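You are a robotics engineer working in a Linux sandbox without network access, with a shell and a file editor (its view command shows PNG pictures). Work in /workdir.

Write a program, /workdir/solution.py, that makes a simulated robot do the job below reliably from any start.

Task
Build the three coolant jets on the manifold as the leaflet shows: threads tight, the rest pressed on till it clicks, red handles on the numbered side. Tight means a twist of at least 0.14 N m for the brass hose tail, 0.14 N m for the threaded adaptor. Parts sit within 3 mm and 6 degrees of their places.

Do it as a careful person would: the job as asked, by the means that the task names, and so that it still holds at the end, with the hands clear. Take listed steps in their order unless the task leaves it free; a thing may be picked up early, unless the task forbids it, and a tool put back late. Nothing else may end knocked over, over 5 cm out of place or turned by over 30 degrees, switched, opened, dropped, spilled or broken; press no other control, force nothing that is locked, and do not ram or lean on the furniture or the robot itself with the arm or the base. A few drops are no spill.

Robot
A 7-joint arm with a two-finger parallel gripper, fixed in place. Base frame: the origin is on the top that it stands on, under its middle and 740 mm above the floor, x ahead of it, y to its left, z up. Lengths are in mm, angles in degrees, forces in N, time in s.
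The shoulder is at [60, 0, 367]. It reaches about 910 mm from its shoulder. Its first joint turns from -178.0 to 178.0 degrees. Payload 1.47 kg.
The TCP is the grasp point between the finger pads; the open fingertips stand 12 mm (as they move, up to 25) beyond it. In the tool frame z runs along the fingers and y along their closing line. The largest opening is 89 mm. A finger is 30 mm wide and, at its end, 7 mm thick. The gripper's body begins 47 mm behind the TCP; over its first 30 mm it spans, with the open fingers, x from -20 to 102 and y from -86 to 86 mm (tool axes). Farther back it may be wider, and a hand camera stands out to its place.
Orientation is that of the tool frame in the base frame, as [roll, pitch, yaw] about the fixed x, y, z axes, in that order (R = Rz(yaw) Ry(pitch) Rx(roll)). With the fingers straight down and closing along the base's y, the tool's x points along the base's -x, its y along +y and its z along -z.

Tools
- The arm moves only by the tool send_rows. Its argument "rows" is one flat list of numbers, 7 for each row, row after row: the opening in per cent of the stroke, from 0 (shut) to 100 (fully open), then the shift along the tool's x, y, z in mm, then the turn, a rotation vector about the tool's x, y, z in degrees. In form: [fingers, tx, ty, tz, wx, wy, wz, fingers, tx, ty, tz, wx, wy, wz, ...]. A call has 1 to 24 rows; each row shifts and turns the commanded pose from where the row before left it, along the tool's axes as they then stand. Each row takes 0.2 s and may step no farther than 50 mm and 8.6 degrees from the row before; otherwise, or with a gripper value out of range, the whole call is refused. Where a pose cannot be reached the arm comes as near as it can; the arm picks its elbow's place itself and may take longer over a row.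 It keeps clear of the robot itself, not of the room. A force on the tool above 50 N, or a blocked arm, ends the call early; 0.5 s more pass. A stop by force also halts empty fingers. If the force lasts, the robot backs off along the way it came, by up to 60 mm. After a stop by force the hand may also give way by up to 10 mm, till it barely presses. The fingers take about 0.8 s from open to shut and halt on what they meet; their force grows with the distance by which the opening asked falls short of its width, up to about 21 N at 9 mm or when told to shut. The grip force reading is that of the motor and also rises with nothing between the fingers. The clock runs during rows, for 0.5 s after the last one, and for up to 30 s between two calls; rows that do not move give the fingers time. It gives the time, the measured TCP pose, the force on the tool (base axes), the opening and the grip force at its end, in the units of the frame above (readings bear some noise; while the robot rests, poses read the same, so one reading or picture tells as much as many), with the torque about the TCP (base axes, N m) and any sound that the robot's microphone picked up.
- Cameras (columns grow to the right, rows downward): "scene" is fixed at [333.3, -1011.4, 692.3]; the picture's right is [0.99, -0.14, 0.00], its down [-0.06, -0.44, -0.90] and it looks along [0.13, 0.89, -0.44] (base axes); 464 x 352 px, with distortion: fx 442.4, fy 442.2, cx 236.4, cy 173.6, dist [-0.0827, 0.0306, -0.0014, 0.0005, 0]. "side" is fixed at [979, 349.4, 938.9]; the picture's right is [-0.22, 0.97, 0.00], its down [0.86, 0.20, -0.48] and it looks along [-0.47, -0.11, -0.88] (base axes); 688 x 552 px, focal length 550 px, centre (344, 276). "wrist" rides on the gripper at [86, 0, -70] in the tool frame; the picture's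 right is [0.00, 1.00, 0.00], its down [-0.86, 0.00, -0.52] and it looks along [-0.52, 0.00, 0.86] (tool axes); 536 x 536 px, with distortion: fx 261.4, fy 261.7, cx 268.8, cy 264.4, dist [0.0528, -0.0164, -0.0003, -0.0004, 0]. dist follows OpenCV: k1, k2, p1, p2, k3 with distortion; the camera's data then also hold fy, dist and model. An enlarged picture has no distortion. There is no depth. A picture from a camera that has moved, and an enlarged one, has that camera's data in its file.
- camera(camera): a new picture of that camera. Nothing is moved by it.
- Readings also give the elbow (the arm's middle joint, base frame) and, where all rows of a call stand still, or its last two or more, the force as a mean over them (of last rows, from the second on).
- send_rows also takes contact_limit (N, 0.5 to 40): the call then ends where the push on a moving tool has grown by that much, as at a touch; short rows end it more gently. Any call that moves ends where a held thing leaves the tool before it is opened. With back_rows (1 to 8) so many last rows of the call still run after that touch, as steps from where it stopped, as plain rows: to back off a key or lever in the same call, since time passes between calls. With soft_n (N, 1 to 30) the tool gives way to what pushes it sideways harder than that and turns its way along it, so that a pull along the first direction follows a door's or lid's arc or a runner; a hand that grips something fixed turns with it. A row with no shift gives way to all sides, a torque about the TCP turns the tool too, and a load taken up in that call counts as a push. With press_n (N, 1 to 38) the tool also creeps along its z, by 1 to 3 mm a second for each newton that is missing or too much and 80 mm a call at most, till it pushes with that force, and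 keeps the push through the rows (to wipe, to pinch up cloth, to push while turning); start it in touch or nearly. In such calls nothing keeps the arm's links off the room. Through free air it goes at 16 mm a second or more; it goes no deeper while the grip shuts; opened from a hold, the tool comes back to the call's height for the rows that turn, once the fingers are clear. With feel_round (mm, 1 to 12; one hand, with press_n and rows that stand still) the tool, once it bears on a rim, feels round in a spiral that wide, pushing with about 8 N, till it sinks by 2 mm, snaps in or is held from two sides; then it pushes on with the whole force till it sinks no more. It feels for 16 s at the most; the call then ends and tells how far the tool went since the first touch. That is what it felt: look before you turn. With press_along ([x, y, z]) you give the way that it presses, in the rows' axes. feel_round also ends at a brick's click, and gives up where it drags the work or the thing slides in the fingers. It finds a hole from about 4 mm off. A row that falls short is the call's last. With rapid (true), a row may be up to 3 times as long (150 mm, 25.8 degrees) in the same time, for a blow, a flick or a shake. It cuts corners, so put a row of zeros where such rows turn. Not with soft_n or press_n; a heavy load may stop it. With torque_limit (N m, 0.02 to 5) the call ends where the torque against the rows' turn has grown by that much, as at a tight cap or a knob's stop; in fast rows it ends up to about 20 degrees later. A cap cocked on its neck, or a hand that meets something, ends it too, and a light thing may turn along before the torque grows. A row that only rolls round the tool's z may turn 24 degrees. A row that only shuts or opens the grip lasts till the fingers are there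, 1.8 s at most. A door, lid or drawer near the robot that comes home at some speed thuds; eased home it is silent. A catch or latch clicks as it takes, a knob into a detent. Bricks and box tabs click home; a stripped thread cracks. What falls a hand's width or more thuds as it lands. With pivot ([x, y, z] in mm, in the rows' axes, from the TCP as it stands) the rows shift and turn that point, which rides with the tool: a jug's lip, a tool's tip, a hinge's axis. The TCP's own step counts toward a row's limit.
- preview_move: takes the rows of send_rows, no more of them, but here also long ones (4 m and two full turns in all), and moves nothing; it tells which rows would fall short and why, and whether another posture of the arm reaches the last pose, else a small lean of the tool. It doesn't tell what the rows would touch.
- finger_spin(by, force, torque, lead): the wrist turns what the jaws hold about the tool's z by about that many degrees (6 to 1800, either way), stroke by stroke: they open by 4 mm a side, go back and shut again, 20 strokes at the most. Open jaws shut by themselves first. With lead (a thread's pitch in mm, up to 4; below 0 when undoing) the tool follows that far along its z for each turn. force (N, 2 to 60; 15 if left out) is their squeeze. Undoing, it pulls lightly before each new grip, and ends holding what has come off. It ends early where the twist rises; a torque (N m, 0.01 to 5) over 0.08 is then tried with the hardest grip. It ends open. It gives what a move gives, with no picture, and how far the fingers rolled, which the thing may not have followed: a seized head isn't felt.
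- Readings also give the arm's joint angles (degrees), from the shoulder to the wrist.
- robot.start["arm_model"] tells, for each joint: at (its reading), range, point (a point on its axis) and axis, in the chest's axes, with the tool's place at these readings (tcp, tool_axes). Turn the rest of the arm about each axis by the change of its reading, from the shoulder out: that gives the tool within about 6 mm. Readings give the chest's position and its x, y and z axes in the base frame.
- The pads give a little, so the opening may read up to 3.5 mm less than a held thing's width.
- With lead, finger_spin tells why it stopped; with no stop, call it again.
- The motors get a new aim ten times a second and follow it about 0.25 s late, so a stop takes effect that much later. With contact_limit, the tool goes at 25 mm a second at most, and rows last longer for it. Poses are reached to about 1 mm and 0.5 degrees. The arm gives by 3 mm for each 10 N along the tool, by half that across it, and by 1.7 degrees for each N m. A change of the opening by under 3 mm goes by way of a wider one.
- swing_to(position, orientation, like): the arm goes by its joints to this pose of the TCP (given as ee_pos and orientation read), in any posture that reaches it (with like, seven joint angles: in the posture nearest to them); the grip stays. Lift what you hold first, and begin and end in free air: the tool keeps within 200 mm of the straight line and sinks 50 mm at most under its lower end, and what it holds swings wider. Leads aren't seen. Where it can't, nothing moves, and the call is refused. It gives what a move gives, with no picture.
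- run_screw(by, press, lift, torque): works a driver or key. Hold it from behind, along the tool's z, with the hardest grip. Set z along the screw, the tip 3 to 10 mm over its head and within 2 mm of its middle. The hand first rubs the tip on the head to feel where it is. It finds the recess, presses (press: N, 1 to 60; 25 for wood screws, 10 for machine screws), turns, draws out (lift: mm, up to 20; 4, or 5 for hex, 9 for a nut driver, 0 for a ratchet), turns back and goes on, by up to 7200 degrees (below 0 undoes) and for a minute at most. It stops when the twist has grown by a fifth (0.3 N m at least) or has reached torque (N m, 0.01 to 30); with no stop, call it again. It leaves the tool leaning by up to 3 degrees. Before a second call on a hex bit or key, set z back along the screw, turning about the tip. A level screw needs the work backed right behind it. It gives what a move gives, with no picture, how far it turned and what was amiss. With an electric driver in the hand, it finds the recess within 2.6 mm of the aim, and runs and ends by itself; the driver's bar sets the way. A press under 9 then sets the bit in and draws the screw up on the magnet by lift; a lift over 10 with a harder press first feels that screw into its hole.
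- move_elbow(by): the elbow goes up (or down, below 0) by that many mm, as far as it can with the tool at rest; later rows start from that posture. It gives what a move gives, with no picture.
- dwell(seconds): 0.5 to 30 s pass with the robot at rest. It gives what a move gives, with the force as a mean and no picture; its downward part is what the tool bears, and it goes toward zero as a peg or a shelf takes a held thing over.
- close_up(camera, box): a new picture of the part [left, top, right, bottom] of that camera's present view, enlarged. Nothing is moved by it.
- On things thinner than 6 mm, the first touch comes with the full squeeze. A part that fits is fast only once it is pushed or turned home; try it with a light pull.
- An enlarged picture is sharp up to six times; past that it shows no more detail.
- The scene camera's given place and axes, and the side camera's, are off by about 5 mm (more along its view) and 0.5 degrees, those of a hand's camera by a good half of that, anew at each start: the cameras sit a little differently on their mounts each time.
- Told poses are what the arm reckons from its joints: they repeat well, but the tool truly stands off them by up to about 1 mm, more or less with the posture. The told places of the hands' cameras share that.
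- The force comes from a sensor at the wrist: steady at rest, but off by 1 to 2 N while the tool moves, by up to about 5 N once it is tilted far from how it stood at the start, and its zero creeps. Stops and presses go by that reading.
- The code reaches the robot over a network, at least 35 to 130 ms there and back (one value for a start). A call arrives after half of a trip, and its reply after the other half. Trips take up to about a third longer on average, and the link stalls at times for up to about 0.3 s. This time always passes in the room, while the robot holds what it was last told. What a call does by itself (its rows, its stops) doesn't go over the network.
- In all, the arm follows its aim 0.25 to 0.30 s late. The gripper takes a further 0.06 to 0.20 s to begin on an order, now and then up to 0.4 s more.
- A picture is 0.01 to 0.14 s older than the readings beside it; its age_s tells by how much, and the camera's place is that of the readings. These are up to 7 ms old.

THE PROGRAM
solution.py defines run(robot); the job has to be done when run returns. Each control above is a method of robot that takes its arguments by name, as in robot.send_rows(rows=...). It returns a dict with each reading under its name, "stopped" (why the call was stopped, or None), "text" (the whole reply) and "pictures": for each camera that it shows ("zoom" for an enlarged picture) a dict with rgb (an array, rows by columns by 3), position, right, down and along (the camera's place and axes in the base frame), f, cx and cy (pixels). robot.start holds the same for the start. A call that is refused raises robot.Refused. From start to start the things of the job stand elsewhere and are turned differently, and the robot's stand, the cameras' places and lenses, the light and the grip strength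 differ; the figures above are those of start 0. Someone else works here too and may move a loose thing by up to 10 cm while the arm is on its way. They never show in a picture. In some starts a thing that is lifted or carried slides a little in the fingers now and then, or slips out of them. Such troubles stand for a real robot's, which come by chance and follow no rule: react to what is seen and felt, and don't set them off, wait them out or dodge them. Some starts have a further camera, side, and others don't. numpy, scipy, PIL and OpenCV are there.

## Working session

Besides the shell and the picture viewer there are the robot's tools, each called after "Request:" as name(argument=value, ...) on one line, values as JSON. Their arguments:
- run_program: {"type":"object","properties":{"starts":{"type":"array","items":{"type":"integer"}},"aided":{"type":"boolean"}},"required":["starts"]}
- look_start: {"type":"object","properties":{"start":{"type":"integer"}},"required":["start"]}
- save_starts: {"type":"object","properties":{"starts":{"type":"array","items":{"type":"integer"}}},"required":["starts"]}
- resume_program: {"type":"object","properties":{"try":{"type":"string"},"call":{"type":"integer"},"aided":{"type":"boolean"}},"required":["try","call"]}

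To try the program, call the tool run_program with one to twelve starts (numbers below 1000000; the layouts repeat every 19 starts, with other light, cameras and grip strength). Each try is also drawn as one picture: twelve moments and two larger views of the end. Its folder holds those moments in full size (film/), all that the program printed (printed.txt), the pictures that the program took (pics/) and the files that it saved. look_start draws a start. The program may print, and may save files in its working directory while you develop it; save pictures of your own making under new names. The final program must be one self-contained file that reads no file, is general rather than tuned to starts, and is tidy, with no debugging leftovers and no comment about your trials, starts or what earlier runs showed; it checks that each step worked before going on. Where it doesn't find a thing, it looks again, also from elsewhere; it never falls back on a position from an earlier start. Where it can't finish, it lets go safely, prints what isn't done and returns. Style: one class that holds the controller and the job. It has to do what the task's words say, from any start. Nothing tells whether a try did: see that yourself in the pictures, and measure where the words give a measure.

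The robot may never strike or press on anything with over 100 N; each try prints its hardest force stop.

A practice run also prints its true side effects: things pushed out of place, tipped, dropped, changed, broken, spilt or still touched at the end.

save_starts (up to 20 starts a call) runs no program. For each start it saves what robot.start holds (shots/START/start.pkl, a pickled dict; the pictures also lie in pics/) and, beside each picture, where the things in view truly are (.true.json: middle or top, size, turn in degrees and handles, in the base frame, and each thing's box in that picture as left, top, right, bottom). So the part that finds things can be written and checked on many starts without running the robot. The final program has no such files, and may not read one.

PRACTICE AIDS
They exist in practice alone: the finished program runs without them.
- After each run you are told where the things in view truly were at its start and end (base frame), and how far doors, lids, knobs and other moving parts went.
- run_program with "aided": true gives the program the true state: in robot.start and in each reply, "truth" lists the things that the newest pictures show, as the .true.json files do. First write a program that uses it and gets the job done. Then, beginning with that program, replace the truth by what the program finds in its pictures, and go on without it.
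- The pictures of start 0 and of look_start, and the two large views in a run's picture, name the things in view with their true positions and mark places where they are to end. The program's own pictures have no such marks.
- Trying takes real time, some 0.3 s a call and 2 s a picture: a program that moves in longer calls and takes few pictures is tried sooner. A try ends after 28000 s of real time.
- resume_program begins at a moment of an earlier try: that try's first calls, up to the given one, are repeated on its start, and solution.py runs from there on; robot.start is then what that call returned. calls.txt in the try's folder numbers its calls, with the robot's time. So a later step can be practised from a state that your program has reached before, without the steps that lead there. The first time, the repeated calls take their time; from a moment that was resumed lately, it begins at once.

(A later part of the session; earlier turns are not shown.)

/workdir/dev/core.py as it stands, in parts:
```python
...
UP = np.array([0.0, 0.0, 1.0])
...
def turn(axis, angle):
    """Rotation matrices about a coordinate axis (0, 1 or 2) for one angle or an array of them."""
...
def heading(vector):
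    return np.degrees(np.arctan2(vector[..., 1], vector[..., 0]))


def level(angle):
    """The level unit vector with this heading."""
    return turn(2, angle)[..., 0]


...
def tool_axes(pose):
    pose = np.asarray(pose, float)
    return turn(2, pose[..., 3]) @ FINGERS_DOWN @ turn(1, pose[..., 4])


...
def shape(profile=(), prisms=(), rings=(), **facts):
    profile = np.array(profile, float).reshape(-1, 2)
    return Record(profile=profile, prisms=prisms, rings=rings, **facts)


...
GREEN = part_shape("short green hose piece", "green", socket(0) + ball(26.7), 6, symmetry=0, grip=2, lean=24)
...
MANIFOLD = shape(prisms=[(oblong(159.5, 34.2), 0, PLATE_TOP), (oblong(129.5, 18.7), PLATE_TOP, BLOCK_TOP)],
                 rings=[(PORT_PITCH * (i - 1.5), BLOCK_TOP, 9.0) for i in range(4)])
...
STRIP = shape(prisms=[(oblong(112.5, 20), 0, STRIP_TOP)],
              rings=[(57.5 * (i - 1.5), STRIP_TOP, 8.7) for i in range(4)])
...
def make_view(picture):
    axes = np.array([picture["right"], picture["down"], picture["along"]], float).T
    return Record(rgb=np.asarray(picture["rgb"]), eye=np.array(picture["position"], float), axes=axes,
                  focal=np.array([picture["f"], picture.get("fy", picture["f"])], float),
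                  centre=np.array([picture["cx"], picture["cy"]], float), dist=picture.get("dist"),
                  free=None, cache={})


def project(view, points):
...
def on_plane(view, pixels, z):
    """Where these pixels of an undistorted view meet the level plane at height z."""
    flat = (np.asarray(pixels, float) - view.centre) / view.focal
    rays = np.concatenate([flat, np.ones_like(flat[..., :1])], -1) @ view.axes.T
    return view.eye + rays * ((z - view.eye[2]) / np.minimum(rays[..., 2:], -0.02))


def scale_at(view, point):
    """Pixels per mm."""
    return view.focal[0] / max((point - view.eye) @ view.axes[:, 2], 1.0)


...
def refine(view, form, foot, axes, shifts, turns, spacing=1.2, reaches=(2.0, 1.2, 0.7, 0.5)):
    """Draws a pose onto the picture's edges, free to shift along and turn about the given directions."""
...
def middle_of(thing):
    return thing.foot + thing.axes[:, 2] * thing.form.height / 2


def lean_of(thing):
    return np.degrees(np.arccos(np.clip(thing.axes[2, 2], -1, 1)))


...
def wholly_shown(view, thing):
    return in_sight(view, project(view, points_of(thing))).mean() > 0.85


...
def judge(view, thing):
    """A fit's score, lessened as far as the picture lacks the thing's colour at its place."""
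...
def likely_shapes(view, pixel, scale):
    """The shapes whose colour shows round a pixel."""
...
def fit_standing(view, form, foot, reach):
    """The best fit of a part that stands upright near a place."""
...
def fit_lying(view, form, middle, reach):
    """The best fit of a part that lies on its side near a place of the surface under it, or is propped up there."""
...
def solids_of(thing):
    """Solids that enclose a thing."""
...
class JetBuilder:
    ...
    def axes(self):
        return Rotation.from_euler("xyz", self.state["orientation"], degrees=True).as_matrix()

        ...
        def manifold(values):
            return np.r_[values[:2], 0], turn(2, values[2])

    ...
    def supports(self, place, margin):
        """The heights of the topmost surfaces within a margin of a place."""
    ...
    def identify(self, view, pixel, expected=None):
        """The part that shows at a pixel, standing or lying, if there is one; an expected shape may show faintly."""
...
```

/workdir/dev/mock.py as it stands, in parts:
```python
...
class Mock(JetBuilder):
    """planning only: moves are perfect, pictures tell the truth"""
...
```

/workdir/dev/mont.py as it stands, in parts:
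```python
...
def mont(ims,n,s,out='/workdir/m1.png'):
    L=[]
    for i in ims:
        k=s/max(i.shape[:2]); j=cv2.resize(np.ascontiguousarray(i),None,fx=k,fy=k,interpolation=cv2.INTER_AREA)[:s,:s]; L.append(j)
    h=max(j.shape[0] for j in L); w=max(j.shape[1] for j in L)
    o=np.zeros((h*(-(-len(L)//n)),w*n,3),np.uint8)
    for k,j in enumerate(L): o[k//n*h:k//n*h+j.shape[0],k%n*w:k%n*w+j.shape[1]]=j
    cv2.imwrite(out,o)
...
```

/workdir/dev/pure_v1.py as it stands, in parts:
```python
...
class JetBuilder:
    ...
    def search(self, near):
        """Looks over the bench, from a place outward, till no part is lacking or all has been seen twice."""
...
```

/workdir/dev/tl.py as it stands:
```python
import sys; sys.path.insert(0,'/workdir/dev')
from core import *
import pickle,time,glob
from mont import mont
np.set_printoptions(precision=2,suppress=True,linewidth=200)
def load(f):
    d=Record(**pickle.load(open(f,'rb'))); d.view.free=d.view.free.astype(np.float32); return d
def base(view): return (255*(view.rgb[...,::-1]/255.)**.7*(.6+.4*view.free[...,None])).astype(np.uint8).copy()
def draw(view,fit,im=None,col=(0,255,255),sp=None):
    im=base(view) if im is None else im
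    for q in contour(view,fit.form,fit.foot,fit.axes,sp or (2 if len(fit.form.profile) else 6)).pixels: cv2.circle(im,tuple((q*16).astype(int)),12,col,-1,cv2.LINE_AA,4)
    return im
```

View /workdir/m1.png

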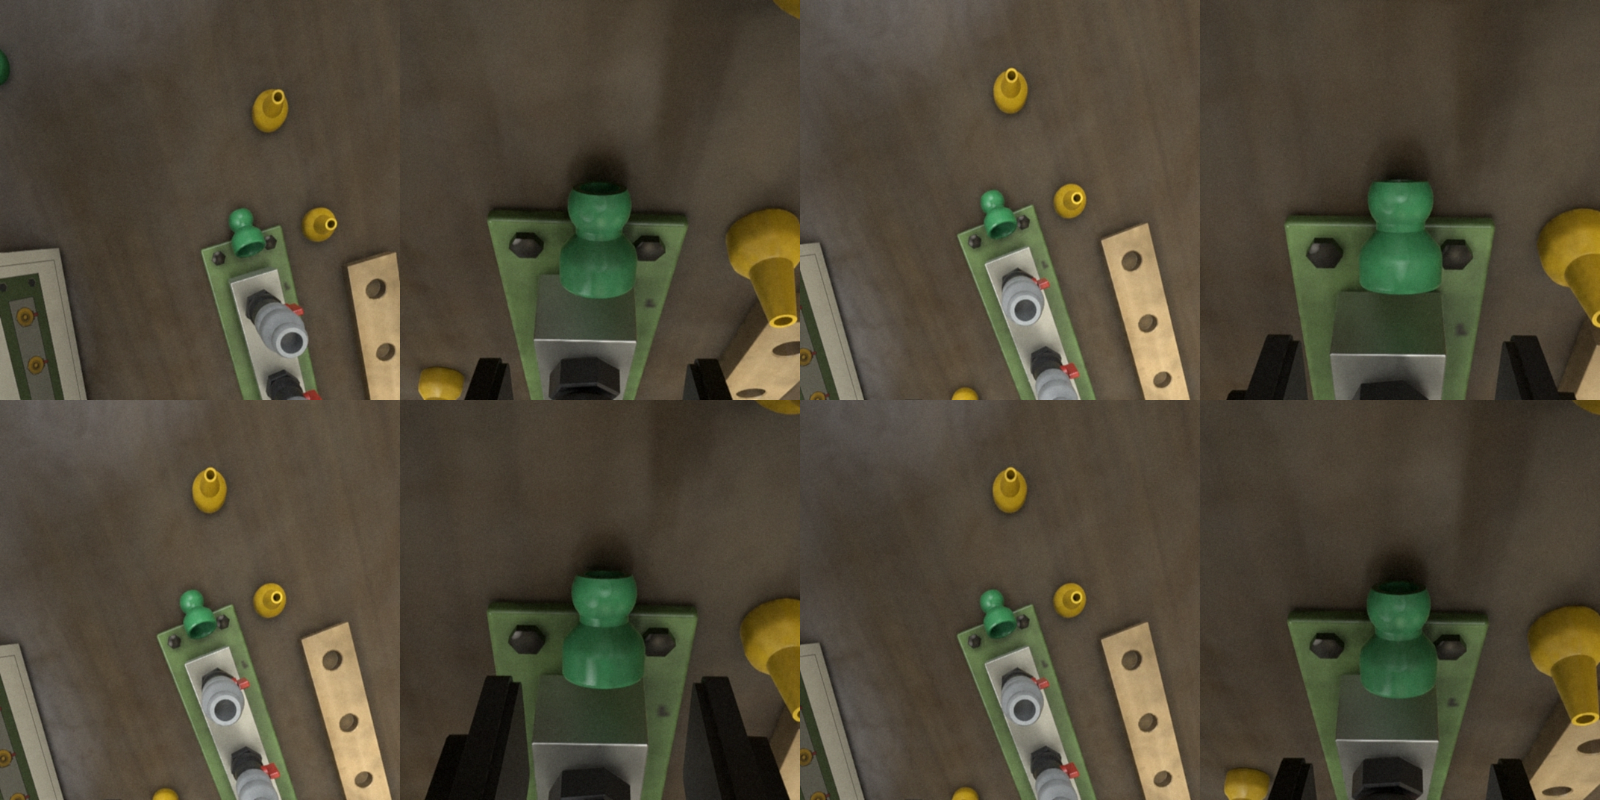

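```bash
cd /workdir/dev; cat src/30_vision.py; cat ../runs/033_start211/pics/478_zoom.json; cat t_b.py | head -40
```

```text
# Pictures

def make_view(picture):
    axes = np.array([picture["right"], picture["down"], picture["along"]], float).T
    return Record(rgb=np.asarray(picture["rgb"]), eye=np.array(picture["position"], float), axes=axes,
                  focal=np.array([picture["f"], picture.get("fy", picture["f"])], float),
                  centre=np.array([picture["cx"], picture["cy"]], float), dist=picture.get("dist"),
                  free=None, cache={})


def project(view, points):
    local = (points - view.eye) @ view.axes
    flat = local[..., :2] / np.maximum(local[..., 2:], 1e-3)
    if view.dist is not None:
        k1, k2, p1, p2 = view.dist[:4]
        x, y = np.moveaxis(np.clip(flat, -1.8, 1.8), -1, 0)
        r2 = x * x + y * y
        gain = 1 + k1 * r2 + k2 * r2 * r2
        flat = np.stack([x * gain + 2 * p1 * x * y + p2 * (r2 + 2 * x * x),
                         y * gain + 2 * p2 * x * y + p1 * (r2 + 2 * y * y)], -1)
    return np.clip(flat * view.focal + view.centre, -2e4, 2e4)


def on_plane(view, pixels, z):
    """Where these pixels of an undistorted view meet the level plane at height z."""
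    flat = (np.asarray(pixels, float) - view.centre) / view.focal
    rays = np.concatenate([flat, np.ones_like(flat[..., :1])], -1) @ view.axes.T
    return view.eye + rays * ((z - view.eye[2]) / np.minimum(rays[..., 2:], -0.02))


def scale_at(view, point):
    """Pixels per mm."""
    return view.focal[0] / max((point - view.eye) @ view.axes[:, 2], 1.0)


def sample(image, pixels):
    grid = pixels.astype(np.float32).reshape(len(pixels), -1, 2)
    values = cv2.remap(image, grid[..., 0], grid[..., 1], cv2.INTER_LINEAR)
    return values.reshape(pixels.shape[:-1] + image.shape[2:])


def in_sight(view, pixels):
    free = np.ones(view.rgb.shape[:2], np.float32) if view.free is None else view.free
    return sample(free, pixels) > 0.99


def tone(rgb):
    return np.log(rgb.astype(np.float32) + 12)


def greenness(rgb):
    tones = tone(rgb)
    return tones[..., 1] - 0.7 * tones[..., 0] - 0.3 * tones[..., 2]


def gradients(view, blur):
    """Colour gradients, and a field of doubled edge directions that saturates above the grain."""
    blur = float(np.clip(round(blur * 2) / 2, 0.7, 4))
    if blur not in view.cache:
        smooth = cv2.GaussianBlur(tone(view.rgb), (0, 0), blur)
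        gx, gy = cv2.Sobel(smooth, -1, 1, 0), cv2.Sobel(smooth, -1, 0, 1)
        xx, yy, xy = (gx * gx).sum(2), (gy * gy).sum(2), (gx * gy).sum(2)
        floor = 8 * np.median(xx + yy) + 0.004 / blur ** 2
        field = np.dstack([xx - yy, 2 * xy]) / (xx + yy + floor)[..., None]
        if view.free is not None:
            field *= view.free[..., None]
        view.cache[blur] = Record(gx=gx, gy=gy, floor=floor, field=field.astype(np.float32))
    return view.cache[blur]


def contour(view, form, foot, axes, spacing=1.2):
    """A shape's edges in a view: own points, pixels, normals, and weights that add up to 1."""
    points, tangents = outline(form, (view.eye - foot) @ axes, spacing)
    pixels = project(view, points @ axes.T + foot)
    along = project(view, (points + 0.1 * tangents) @ axes.T + foot) - pixels
    normals = unit(along)[:, ::-1] * [1, -1]
    return Record(points=points, pixels=pixels, normals=normals, weights=length(along) / length(along).sum(),
                  doubled=np.c_[normals[:, 0] ** 2 - normals[:, 1] ** 2, 2 * normals.prod(1)])


def match(view, edges, blur, reach):
    """The shift in pixels at which a contour lies best on the picture's edges, and its score."""
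    field = gradients(view, blur).field
    step = max(1.0, blur * 0.8)
    offsets = np.arange(-int(reach / step), int(reach / step) + 1) * step
    shifts = np.stack(np.meshgrid(offsets, offsets), -1).reshape(-1, 2)
    shifts = shifts[length(shifts) <= reach + 1e-6]
    values = sample(field, shifts[:, None] + edges.pixels)
    scores = values.reshape(len(shifts), -1) @ (edges.doubled * edges.weights[:, None]).ravel().astype(np.float32)
    return shifts[scores.argmax()], float(scores.max())


def agreement(view, edges, blur):
    """How well the unhidden part of a contour lies on edges (at most 1)."""
    weights = edges.weights * in_sight(view, edges.pixels)
    values = (sample(gradients(view, blur).field, edges.pixels) * edges.doubled).sum(1)
    return float(values @ weights / max(weights.sum(), 0.6))


def nearest_edges(view, edges, blur, reach):
    """For each contour point the picture's edge next to it, and a weight for how clear that is."""
    grads = gradients(view, blur)
    offsets = np.linspace(-reach, reach, 25)
    pixels = edges.pixels[:, None] + offsets[:, None] * edges.normals[:, None]
    across = length(sample(grads.gx, pixels) * edges.normals[:, None, :1]
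                    + sample(grads.gy, pixels) * edges.normals[:, None, 1:])
    peaks = (across[:, 1:-1] >= across[:, :-2]) & (across[:, 1:-1] > across[:, 2:])
    merit = peaks * np.sqrt(across[:, 1:-1]) * np.exp(-(offsets[1:-1] / reach) ** 2 * 1.5)
    best, rows = merit.argmax(1) + 1, np.arange(len(pixels))
    before, top, after = (across[rows, best + k] for k in (-1, 0, 1))
    fine = np.clip(0.5 * (after - before) / np.maximum(2 * top - before - after, 1e-6), -0.5, 0.5)
    found = pixels[rows, best] + (fine * (offsets[1] - offsets[0]))[:, None] * edges.normals
    clear = np.clip((sample(grads.field, found) * edges.doubled).sum(1), 0, 1)
    return found, clear * edges.weights * peaks.any(1) * in_sight(view, found)


def refine(view, form, foot, axes, shifts, turns, spacing=1.2, reaches=(2.0, 1.2, 0.7, 0.5)):
    """Draws a pose onto the picture's edges, free to shift along and turn about the given directions."""
    pivot = UP * getattr(form, "height", 0) / 2
    scale = scale_at(view, foot + axes @ pivot)
    blur = 0.2 * scale
    shifts, turns = np.reshape(shifts, (-1, 3)), np.reshape(turns, (-1, 3))
    for reach in reaches:
        edges = contour(view, form, foot, axes, spacing)
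        reach = max(reach * scale, 1.5 + reach)
        found, weights = nearest_edges(view, edges, blur, reach)
        middle = foot + axes @ pivot
        arms = (edges.points - pivot) @ axes.T
        moves = [np.tile(way, (len(arms), 1)) for way in shifts] + [np.cross(way, arms) / 12 for way in turns]
        slopes = np.stack([((project(view, middle + arms + 0.1 * move) - edges.pixels) * edges.normals).sum(1)
                           for move in moves], 1) * 10
        errors = ((found - edges.pixels) * edges.normals).sum(1)
        change = np.zeros(len(moves))
        for width in (0.6, 0.4, 0.25, 0.25):
            robust = weights / (1 + ((errors - slopes @ change) / (width * reach)) ** 2)
            normal = slopes.T @ (slopes * robust[:, None]) + np.eye(len(moves)) * 1e-4 * scale ** 2
            change = np.linalg.solve(normal, slopes.T @ (robust * errors))
        axes = rotvec(np.degrees(change[len(shifts):] @ turns / 12)) @ axes
        foot = middle + change[:len(shifts)] @ shifts - axes @ pivot
    score = agreement(view, contour(view, form, foot, axes, spacing), blur)
    return Record(form=form, foot=foot, axes=axes, score=score)


def seek(view, form, poses, reach, spacing=1.5, grain=0.5, keep=1):
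    """Slides each pose over the level plane to where it matches best; gives the best few."""
    results = []
    for foot, axes in poses:
        middle = foot + axes[:, 2] * getattr(form, "height", 0) / 2
        scale = scale_at(view, middle)
        shift, score = match(view, contour(view, form, foot, axes, spacing), grain * scale, reach * scale)
        moved = on_plane(view, project(view, middle) + shift, middle[2]) - middle
        results.append(Record(form=form, foot=foot + moved, axes=axes, score=score))
    return sorted(results, key=lambda fit: -fit.score)[:keep]


def green_bars(view, shoulder):
    """Places within reach where a view shows a green bar like the manifold's plate: (score, middle, yaw)."""
    cell = 4.0
    steps = np.arange(-210, 210) * cell
    grid = np.dstack([*np.meshgrid(steps + shoulder[0], steps + shoulder[1]), np.full((420, 420), PLATE_TOP)])
    pixels = project(view, grid)
    seen = in_sight(view, pixels) & (unit(grid - view.eye) @ view.axes[:, 2] > 0.5)
    if seen.sum() < 100:
        return []
    green = sample(greenness(view.rgb), pixels)
    green = np.clip(cv2.GaussianBlur((green - np.median(green[seen])) * seen, (0, 0), 1), 0, 0.25)
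    window = np.dstack(np.meshgrid(np.arange(-50, 51), np.arange(-50, 51))) * cell
    yaws = np.arange(0, 180, 5.0)
    scores = []
    for yaw in yaws:
        along, across = np.moveaxis(window @ turn(2, yaw)[:2, :2], -1, 0)
        masks = [(abs(along - at) < 52) & (abs(across) < 32) for at in (-104, 0, 104)]
        masks.append((abs(along) < 195) & (abs(across) < 80) & ((abs(across) > 48) | (abs(along) > 170)))
        *thirds, around = [cv2.filter2D(green, -1, (mask / mask.sum()).astype(np.float32)) for mask in masks]
        scores.append((np.min(thirds, 0) + np.mean(thirds, 0)) / 2 - around)
    best = np.max(scores, 0) * (abs(length(grid[..., :2] - shoulder[:2]) - 460) < 260)
    bars = []
    for _ in range(2):
        i, j = np.unravel_index(best.argmax(), best.shape)
        bars.append((float(best[i, j]), grid[i, j] * [1, 1, 0], yaws[np.argmax([s[i, j] for s in scores])]))
        best[length(grid - grid[i, j]) < 160] = 0
    return bars

{"position": [722.8, -200.9, 112.9], "right": [0.03, -0.9995, -0.0025], "down": [-0.5224, -0.0178, 0.8525], "along": [-0.8522, -0.0242, -0.5227], "f": 605.6, "cx": 260.6, "cy": 417.1, "age_s": 0.033}from tl import *
FORMS={f.name:f for f in (TAIL,ADAPTOR,VALVE,GREY,GREEN,NOZZLE)}
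def true_things(truth):
    out=[]
    for t in truth:
        f=FORMS.get(t['name'])
        if f is None: continue
        ax=turn(2,t['yaw']); c=np.array(t['centre'],float)
        if t['tilt']>20: out.append(Record(form=f,foot=c,axes=None,c=c)); continue
        foot=np.r_[c[:2],t['foot_top_z'][0]]
        if f is VALVE: foot=foot+ax[:,1]*3.5
        out.append(Record(form=f,foot=foot,axes=ax,c=foot+UP*f.height/2))
    return out
if __name__=='__main__':
    S={}; B=[]
    for f in sorted(glob.glob('/workdir/runs/011_*/v00[1-9].pkl')):
        d=load(f); v=d.view
        if f[-5] in '1234': continue
        sp,b=busy_spots(v,scale_at(v,d.target),1-v.free)
        for t in true_things(d.truth):
            if t.axes is None: continue
            p=project(v,t.c)
            if p.min()<25 or p.max()>510: continue
            sh=shades(v,t)
            if sh: S.setdefault(t.form.name,[]).append(sh)
            k=length(sp-p).argmin(); B.append((b[k],length(sp[k]-p)/scale_at(v,t.c),len(sp),t.form.name,f[-20:]))
    for k,a in S.items(): print(k,len(a),np.percentile(a,[0,5,50,95,100],axis=0).T.round(2).tolist())
    B.sort(); print(*[(round(float(a),3),round(float(b),1),*c) for a,b,*c in B[:6]],sep='\n'); print(np.percentile([b[1] for b in B],[50,90,99,100]),np.percentile([b[2] for b in B],[50,90,100]))
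```

```bash
cd /workdir/dev; cat > pv.py <<'E'
# views from the pics of a pure run
from mock import *
def pview(run,n):
    j=json.load(open(f'/workdir/runs/{run}/pics/{n:03d}_zoom.json')); j['rgb']=cv2.imread(f'/workdir/runs/{run}/pics/{n:03d}_zoom.png')[...,::-1].copy()
    v=make_view(j); v.free=np.ones(v.rgb.shape[:2],np.float32); return v
def set_man(s,foot,yaw):
    ax=turn(2,yaw); foot=np.array(foot,float); s.manifold=Record(form=MANIFOLD,foot=foot,axes=ax); s.strip=Record(form=STRIP,foot=foot-ax[:,1]*98.8,axes=ax)
    s.fixtures[:3]=solids_of(s.manifold)+solids_of(s.strip)
def recal(s,v):
    f=refine(v,MANIFOLD,s.manifold.foot,s.manifold.axes,np.eye(3)[:2],[],4,(4,3,2,1.2)); v.eye=v.eye-(f.foot-s.manifold.foot); return f.foot-s.manifold.foot
E
cat > t_211.py <<'E'
from pv import *
s=Mock(2); set_man(s,(445,-200,0),0); ims=[]
for n in (474,478,483,486,495,504):
    v=pview('033_start211',n); d=recal(s,v); px=project(v,np.array([608,-204,15.]))
    place=on_plane(v,px,24.); print(n,d,[f.name for f in likely_shapes(v,px,scale_at(v,place))],s.supports(place,18))
    im=base(v)
    for z in (0,6):
        f=fit_lying(v,GREEN,on_plane(v,px,z+12)-UP*12,15); print('   z',z,middle_of(f),round(lean_of(f)),round(heading(f.axes[:,2])),'%.2f %.2f'%(f.score,judge(v,f)),s.supports(middle_of(f),5),wholly_shown(v,f))
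        draw(v,f,im,(255,255,0) if z else (0,0,255),4)
        f=fit_standing(v,GREEN,on_plane(v,px,z+24)-UP*24,15); print('      st',middle_of(f),'%.2f'%f.score)
    f=s.identify(v,px,GREEN); print('   ->',f and (middle_of(f),f.score)); ims.append(im)
mont(ims,3,480)
E
python t_211.py
```

```text
474 [ 2.  -2.4  0. ] ['short green hose piece'] [0.0, 6.0]
   z 0 [ 607.8 -204.4   14.4] 116 1 0.74 0.74 [0.0, 6.0] True
      st [ 617.9 -202.4   16. ] 0.36
   z 6 [ 607.9 -203.7   20.5] 117 1 0.75 0.75 [0.0, 6.0] True
      st [ 617.8 -201.4   22. ] 0.34
   -> (array([ 607.9, -203.7,   20.5]), 0.7501594583845144)
478 [ 1.8 -1.5  0. ] ['short green hose piece'] [0.0, 6.0]
   z 0 [ 607.7 -203.8   15. ] 120 1 0.63 0.63 [0.0, 6.0] True
      st [ 634.7 -202.7   16. ] 0.10
   z 6 [ 613.6 -203.7   21. ] 120 1 0.51 0.51 [0.0] True
      st [ 642.  -203.9   22. ] 0.11
   -> None
483 [ 2.4 -2.5  0. ] ['short green hose piece'] [0.0, 6.0]
   z 0 [ 608.  -204.5   14.3] 115 1 0.74 0.74 [0.0, 6.0] True
      st [ 618.1 -205.9   16. ] 0.30
   z 6 [ 607.5 -204.4   20.4] 117 1 0.75 0.75 [0.0, 6.0] True
      st [ 615.3 -205.    22. ] 0.32
   -> (array([ 607.5, -204.4,   20.4]), 0.7514000483650133)
486 [ 1.2 -1.8  0. ] ['short green hose piece'] [0.0, 6.0]
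   z 0 [ 608.2 -203.8   15.2] 121 0 0.75 0.75 [0.0, 6.0] True
      st [ 631.  -203.7   16. ] 0.19
   z 6 [ 612.8 -203.7   22.3] 128 1 0.55 0.55 [0.0] True
      st [ 634.9 -203.4   22. ] 0.20
   -> None
495 [ 2.1 -1.6  0. ] ['short green hose piece'] [0.0, 6.0]
   z 0 [ 606.8 -203.3   15.1] 121 2 0.58 0.58 [0.0, 6.0] True
      st [ 633.1 -203.2   16. ] 0.19
   z 6 [ 612.6 -203.4   19.8] 113 1 0.52 0.52 [0.0] True
      st [ 638.1 -202.9   22. ] 0.18
   -> None
504 [ 1.7 -1.6  0. ] ['short green hose piece'] [0.0, 6.0]
   z 0 [ 607.8 -203.7   15. ] 120 1 0.63 0.63 [0.0, 6.0] True
      st [ 634.7 -203.    16. ] 0.12
   z 6 [ 613.7 -203.8   21. ] 120 1 0.50 0.50 [0.0] True
      st [ 641.4 -203.6   22. ] 0.11
   -> None
```

View /workdir/m1.png

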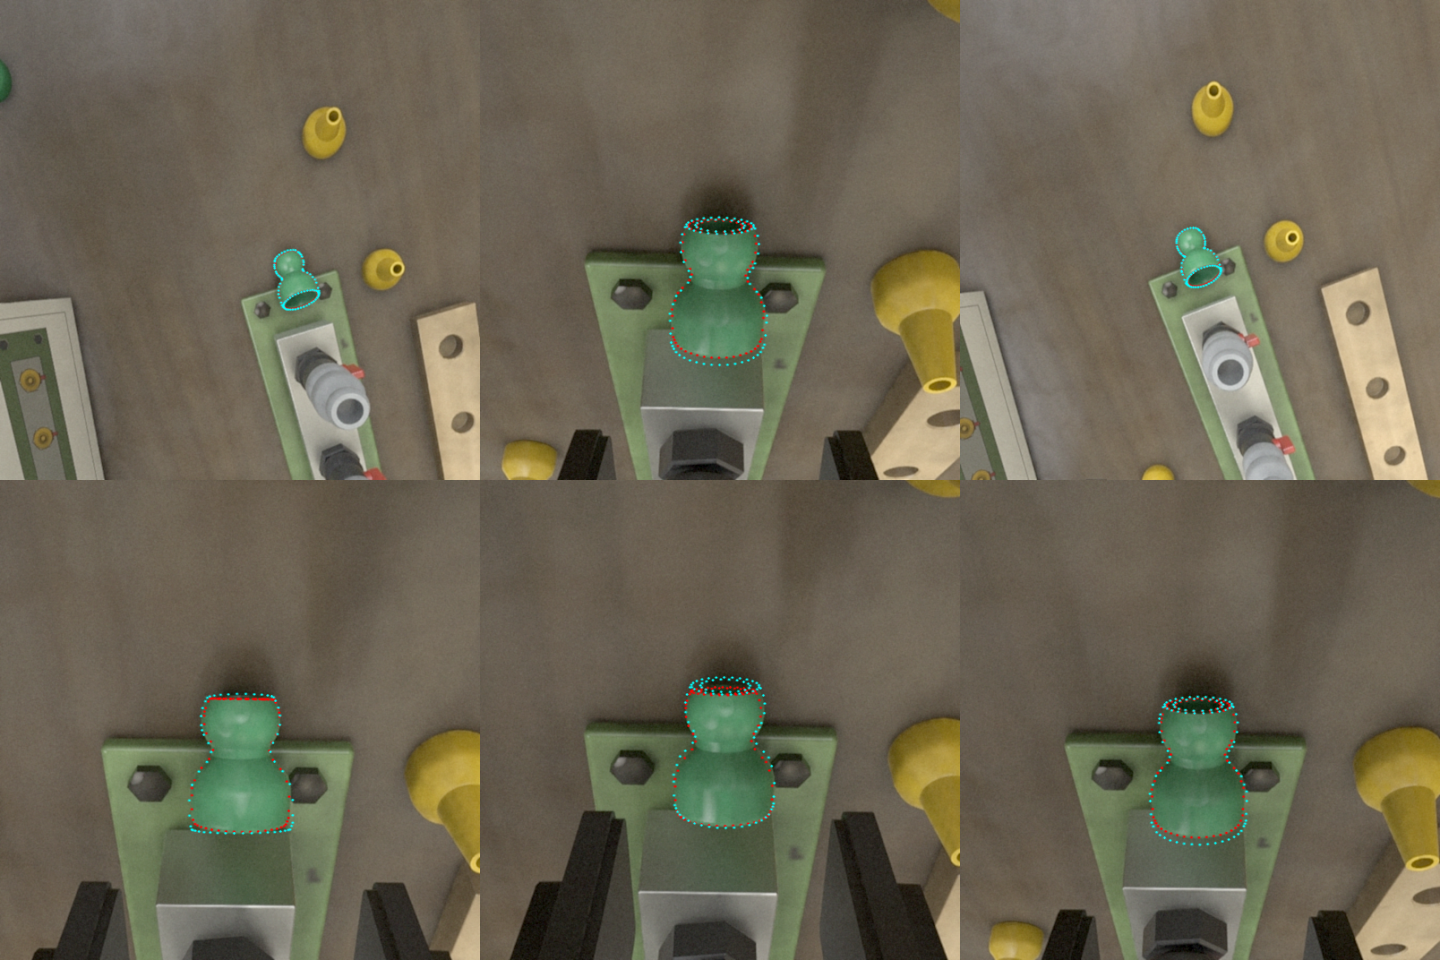

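```bash
cd /workdir; sed -n 205,260p runs/033_start202/calls.txt | awk '{printf "%s %s %s | ", $1,$2,$4}'; echo; grep -E "pick|put|>>>|==" runs/032_start126/log.txt | sed -n 5,26p | cut -c1-170; cat dev/sol_dev.py; for n in 272 275; do python -c "
import json;j=json.load(open('runs/033_start202/pics/${n}_zoom.json'));print({k:v for k,v in j.items() if k in ('position','along','right')})"; done
```

```text
205 500.4 send_rows | 206 501.6 send_rows | 207 503.4 send_rows | 208 503.5 close_up | 209 505.4 send_rows | 210 505.4 preview_move | 211 506.8 send_rows | 212 509.8 send_rows | 213 514.0 send_rows | 214 518.3 send_rows | 215 522.5 send_rows | 216 526.6 send_rows | 217 530.6 send_rows | 218 535.0 send_rows | 219 539.2 send_rows | 220 543.5 send_rows | 221 550.9 send_rows | 222 554.3 send_rows | 223 555.8 send_rows | 224 556.6 send_rows | 225 557.4 send_rows | 226 558.2 send_rows | 227 559.0 send_rows | 228 559.9 send_rows | 229 560.7 send_rows | 230 561.9 send_rows | 231 563.7 send_rows | 232 563.8 close_up | 233 564.6 preview_move | 234 567.6 send_rows | 235 567.7 close_up | 236 576.6 preview_move | 237 582.0 send_rows | 238 584.8 send_rows | 239 584.9 close_up | 240 585.9 preview_move | 241 591.3 send_rows | 242 594.2 send_rows | 243 594.2 close_up | 244 602.5 preview_move | 245 608.0 send_rows | 246 610.8 send_rows | 247 614.3 send_rows | 248 615.5 send_rows | 249 617.3 send_rows | 250 617.5 preview_move | 251 622.6 send_rows | 252 625.5 send_rows | 253 626.3 send_rows | 254 626.4 preview_move | 255 626.5 preview_move | 256 626.5 preview_move | 257 626.6 preview_move | 258 626.7 preview_move | 259 626.8 preview_move | 260 627.7 send_rows | 
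 put #97 [233.4 247.2   0. ]
 pick v19 #106 [233.8 248.4   0. ] 0.76 err [-0.2 -0.6  0.2] yaw 25/-95.0 tilt 0.0/0 | pose [235.1   0. ] gt 0 direct gap 24.8 foot [-0.4  0.  37. ]
== threaded adaptor 2 #136 t=442 real=1456
 pick v23 #148 [470.1 283.6   6. ] 0.71 err [ 0.1 -0.4  0.2] yaw 47/-133.0 tilt 0.0/0 | pose [196.9   0. ] gt 0 direct gap 24.8 foot [ 0.   0.  36.7]
== threaded adaptor 3 #181 t=540 real=1576
 pick v27 #190 [597.3 240.8   0. ] 0.81 err [-0.7 -0.2  0.2] yaw 13/-107.0 tilt 0.0/0 | pose [223.   0.] gt 0 direct gap 24.8 foot [ 0.1  0.  37. ]
== coolant valve 1 #222 t=628 real=1665
 pick v31 #230 [158.7 111.9  -0. ] 0.7 err [-0.2 -0.   0.2] yaw -33/-33.0 tilt 0.0/0 | pose [206.7 -24. ] gt -24 RELAY gap 22.8 foot [-0.6  0.1 43. ]
 put #237 [222.4 258.    0. ]
 pick v33 #248 [222.7 254.2   0. ] 0.75 err [ 1.  -0.7  0.2] yaw -151/-151.0 tilt 0.0/0 | pose [-61.3   0. ] gt 0 direct gap 22.8 foot [ 0.4 -0.  40.1]
== coolant valve 2 #265 t=721 real=1837
 pick v36 #273 [299.4 -48.    0. ] 0.78 err [-0.8 -0.9  0.2] yaw 127/125.0 tilt 0.0/0 | pose [216.8   0. ] gt 0 direct gap 22.8 foot [ 0.3  0.  40.8]
== coolant valve 3 #289 t=758 real=1887
 pick v41 #304 [196.8 180.6   0. ] 0.72 err [-0.9 -0.2  0.2] yaw 111/111.0 tilt 0.0/0 | pose [201. -12.] gt -12 RELAY gap 22.8 foot [15.6 -0.  40.8]
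 put #311 [201.1 237.    0. ]
 pick v43 #322 [200.9 237.5   0. ] 0.74 err [-0.3 -0.5  0.2] yaw 149/149.0 tilt 0.0/0 | pose [239.   0.] gt 0 direct gap 22.8 foot [-0.7 -0.1 40.3]
== long grey hose piece 1 #338 t=902 real=2216
 pick v46 #347 [340.6  -7.    0. ] 0.77 err [-0.4 -0.   0.2] yaw 0/-71.0 tilt 0.0/0 | pose [180.   0.] gt 0 direct gap 26.0 foot [ 0. -0. 44.]
== long grey hose piece 2 #365 t=937 real=2255
 pick v49 #373 [215.  -62.3  -0. ] 0.82 err [-1.  -0.3  0.2] yaw 0/31.0 tilt 0.0/0 | pose [150. -24.] gt -24 RELAY gap 25.5 foot [17.7  0.1 38.9]
 put #380 [339.5 -28.    0. ]
 pick v51 #391 [340.6 -28.    0. ] 0.78 err [-0.4  0.   0.2] yaw 0/55.0 tilt 0.0/0 | pose [180.   0.] gt 0 direct gap 25.5 foot [ 0.4  0.  43.5]
import sys
sys.path.insert(0,'/workdir/dev')
from wrap import *
def run(robot):
    s=Dev(robot); t=time.time()
    s.run()
    log('real',time.time()-t,'sim',s.state['time'])
{'position': [442.7, 367.7, 184.4], 'right': [0.9735, -0.2289, 0.0026], 'along': [-0.1169, -0.5063, -0.8544]}
{'position': [280.9, 217.2, 156.0], 'right': [0.4013, -0.916, -0.0016], 'along': [-0.6241, -0.2722, -0.7324]}
```

```bash
cd /workdir; cat > solution.py <<'E'
import sys
sys.path.insert(0,'/workdir/dev')
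import numpy as np
from core import tool_axes, Rotation, level
def show(r): print(r['text'].replace('\n',' | ')[:600])
def run(robot):
    show(robot.start)
    r=robot.dwell(seconds=.5); show(r)
    r=robot.move_elbow(by=60); show(r)
    for b,rad,z in ((36,400,340),(52,400,340),(52,450,250),(20,450,300)):
        pose=np.r_[(np.array([60,0,0])+rad*level(b))[:2],z,b+180,10]
        for like in ([b,-21,0,139,0,52,0],):
            try:
                r=robot.swing_to(position=pose[:3].tolist(),orientation=Rotation.from_matrix(tool_axes(pose)).as_euler('xyz',degrees=True).tolist(),like=like); print(b,rad,z,'ok'); show(r); return
            except robot.Refused as e: print(b,rad,z,e)
E
```

```text
(no output)
```

Request:
resume_program(try="033_start202", call=252)

```text
start 202: the program ran to its end; ended at 628 s after 6 calls; force stops 1, the hardest at 50 N; side effects: jet valve is still touched; picture: runs/034_start202/film.png
truly, at the start (base frame, mm): brass hose tail middle [518.0, 160.0, 23.0], turned 59.0 degrees; threaded adaptor middle [598.0, 241.0, 18.0], turned -107.0 degrees; threaded adaptor middle [470.0, 284.0, 24.0], turned -133.0 degrees; threaded adaptor middle [246.0, 35.0, 18.0], turned -176.0 degrees; coolant valve middle [157.0, 109.0, 25.0], turned -33.0 degrees; coolant valve middle [303.0, -45.0, 25.0], turned 125.0 degrees; coolant valve middle [201.0, 182.0, 25.0], turned 111.0 degrees; long grey hose piece middle [150.0, -140.0, 26.0], turned -17.0 degrees; long grey hose piece middle [216.0, -62.0, 26.0], turned 31.0 degrees; long grey hose piece middle [341.0, -7.0, 26.0], turned -71.0 degrees; short green hose piece middle [534.0, 258.0, 16.0], turned -46.0 degrees; short green hose piece middle [420.0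, 523.0, 16.0], turned 20.0 degrees; short green hose piece middle [717.0, 391.0, 16.0], turned -12.0 degrees; yellow nozzle middle [619.0, 331.0, 19.0], turned -71.0 degrees; yellow nozzle middle [445.0, 46.0, 19.0], turned 65.0 degrees; yellow nozzle middle [529.0, 348.0, 19.0], turned -145.0 degrees
truly, at the end (base frame, mm): brass hose tail middle [276.0, 134.0, 49.0], turned -165.0 degrees; threaded adaptor middle [424.0, 283.0, 44.0], turned -46.0 degrees; threaded adaptor middle [375.0, 233.0, 44.0], turned -47.0 degrees; threaded adaptor middle [325.0, 184.0, 44.0], turned -47.0 degrees; coolant valve middle [157.0, 109.0, 25.0], turned -33.0 degrees; coolant valve middle [303.0, -45.0, 25.0], turned 125.0 degrees; coolant valve middle [195.0, 204.0, 87.0], turned -16.0 degrees; long grey hose piece middle [150.0, -140.0, 26.0], turned -17.0 degrees; long grey hose piece middle [216.0, -62.0, 26.0], turned 31.0 degrees; long grey hose piece middle [341.0, -7.0, 26.0], turned -71.0 degrees; short green hose piece middle [534.0, 258.0, 16.0], turned -46.0 degrees; short green hose piece middle [420.0, 523.0, 16.0], turned 20.0 degrees; short green hose piece middle [717.0, 391.0, 16.0], turned -12.0 degrees; yellow nozzle middle [619.0, 331.0, 19.0], turned -71.0 degrees; yellow nozzle middle [445.0, 46.0, 19.0], turned 65.0 degrees; yellow nozzle middle [529.0, 348.0, 19.0], turned -145.0 degrees
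time: 625.5 | ee_pos: [201.6, 214.1, 106.7] | orientation: [-179.8, -12.1, 45.5] | ft_force: [-0.7, 0.4, 0.1] | ft_torque: [-0.06, -0.09, -0.02] | finger_gap: 22.9 | gripper_force: 27.8 | joint angles: [51.1, -4.4, 25.6, 176.5, 54.3, -5.1, -23.3] | elbow: [58.0, 34.1, 663.2] | joints allow a turn about the tool's z of: [0.0, -30.0] | chest position: [-0.0, 0.0, 367.2] | chest axes: [[1.0, 0.0, 0.0], [0.0, 1.0, 0.0], [0.0, 0.0, 1.0]] | stops so far: 2, the hardest at 50 N | stopped in row 2: the arm was blocked (arm near the robot's body); the commanded pose is now the measured one
time: 626.6 | ee_pos: [201.5, 214.2, 106.5] | orientation: [-179.8, -12.0, 45.6] | ft_force: [-0.8, 0.3, -0.2] | mean force: [-0.75, 0.05, -0.17] | ft_torque: [-0.05, -0.1, -0.02] | finger_gap: 22.9 | gripper_force: 28.5 | joint angles: [51.1, -4.3, 25.6, 176.5, 54.3, -5.2, -23.3] | elbow: [58.0, 34.1, 663.2] | chest position: [-0.0, 0.0, 367.2] | chest axes: [[1.0, 0.0, 0.0], [0.0, 1.0, 0.0], [0.0, 0.0, 1.0]] | stops so far: 2, the hardest at 50 N
time: 627.5 | ee_pos: [201.4, 214.2, 106.5] | orientation: [-179.8, -12.0, 45.6] | ft_force: [-0.6, 0.3, -0.1] | ft_torque: [-0.06, -0.08, -0.02] | finger_gap: 22.9 | gripper_force: 28.1 | joint angles: [51.1, -4.3, 25.6, 176.5, 54.3, -5.2, -23.3] | elbow: [58.0, 34.1, 663.2] | out of reach, approached as far as the arm can: row 1 | chest position: [-0.0, 0.0, 367.2] | chest axes: [[1.0, 0.0, 0.0], [0.0, 1.0, 0.0], [0.0, 0.0, 1.0]] | stops so far: 2, the hardest at 50 N
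36 400 340 it found no way there; nothing moved
52 400 340 it found no way there; nothing moved
52 450 250 it found no way there; nothing moved
20 450 300 it found no way there; nothing moved
```

```bash
cd /workdir; cp dev/pure_v1.py solution.py; python - <<'E'
import glob,re
rows=[]
for f in glob.glob('/workdir/runs/03[012]_*/log.txt'):
    for l in open(f):
        m=re.search(r'J \[([^\]]*)\]',l) or re.search(r'swing_to \[([^\]]*)\]',l)
        if m:
            j=[float(x) for x in re.split(r'[, ]+',m.group(1).strip())]
            rows.append((j[3],j,f.split('/')[3],l.split()[0]))
rows.sort(reverse=True)
print(len(rows)); [print(*r[1:]) for r in rows[:25]]
E
grep -h "blocked\|fell short\|refused" runs/0[23]*/log.txt | cut -c1-200 | head; grep -c "preview:" runs/03[012]*/log.txt | grep -v ":0"
```

```text
609
[22.0, -1.0, -4.0, 173.0, -3.0, -4.0, 2.0] 030_start102 held
[112.0, 9.0, -84.0, 172.0, 52.0, 0.0, 0.0] 032_start114 held
[20.0, -4.0, 14.0, 172.0, 5.0, 13.0, -67.0] 032_start126 held
[18.0, -4.0, 17.0, 171.0, 7.0, 13.0, -68.0] 031_start107 held
[-51.0, 0.0, -11.0, 171.0, -36.0, -4.0, 26.0] 030_start101 held
[152.0, 52.0, -115.0, 170.0, 58.0, 56.0, 31.0] 031_start103 swing_to
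[-42.0, 0.0, -36.0, 170.0, -65.0, -4.0, 48.0] 032_start111 held
[26.0, 4.0, -85.0, 168.0, 74.0, 0.0, -55.0] 031_start105 held
[-43.0, -3.0, -11.0, 168.0, -2.0, 16.0, 1.0] 032_start109 held
[-57.0, -2.0, 25.0, 168.0, 2.0, 13.0, -70.0] 031_start99 held
[2.0, 0.0, -2.0, 167.0, 0.0, 13.0, -60.0] 032_start112 held
[56.0, 3.0, 3.0, 166.0, -1.0, 11.0, 1.0] 031_start107 held
[-53.0, 0.0, -8.0, 166.0, 0.0, 14.0, -52.0] 031_start108 held
[-64.0, -8.0, 4.0, 166.0, 2.0, 22.0, -61.0] 032_start127 held
[-72.0, 0.0, 11.0, 166.0, 0.0, 14.0, -53.0] 032_start127 held
[-100.0, 3.0, -5.0, 166.0, -79.0, -4.0, 61.0] 031_start108 held
[-108.0, -12.0, 54.0, 166.0, 25.0, 24.0, -78.0] 031_start108 held
[-72.0, -19.0, 12.0, 165.0, 8.0, 33.0, -66.0] 032_start127 held
[-76.0, -19.0, 17.0, 165.0, 10.0, 34.0, -68.0] 031_start108 held
[4.0, 2.0, -22.0, 164.0, 3.0, 14.0, -68.0] 031_start106 held
[-7.0, 2.0, -12.0, 164.0, 2.0, 14.0, -66.0] 032_start110 held
[-28.0, 1.0, 8.0, 164.0, 0.0, 14.0, -65.0] 030_start101 held
[-42.0, 2.0, 22.0, 164.0, -2.0, 14.0, -64.0] 032_start120 held
[-68.0, -23.0, 7.0, 164.0, 5.0, 40.0, -64.0] 032_start127 held
[-78.0, -24.0, 19.0, 164.0, 12.0, 40.0, -70.0] 031_start108 held
>>> Trying again, as the hand was stopped: it fell short.
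>>> Trying again, as swing_to was refused: it found no way there; nothing moved.
>>> Trying again, as swing_to was refused: it found no way there; nothing moved.
   #597 send_r [177.3, 51.3, 87.0] [-1.7, -1.5, -0.5] 41.6 ["stopped in row 2: the arm was blocked (arm near the robot's body)"]
>>> Trying again, as the hand was stopped: stopped in row 2: the arm was blocked (arm near the robot's body); the commanded pose is now the measured one.
   #590 send_r [173.5, 50.1, 80.5] [0.5, 0.1, 0.1] 41.6 ["stopped in row 3: the arm was blocked (arm near the robot's body)"]
>>> Trying again, as the hand was stopped: stopped in row 3: the arm was blocked (arm near the robot's body); the commanded pose is now the measured one.
runs/032_start127/log.txt:4
```

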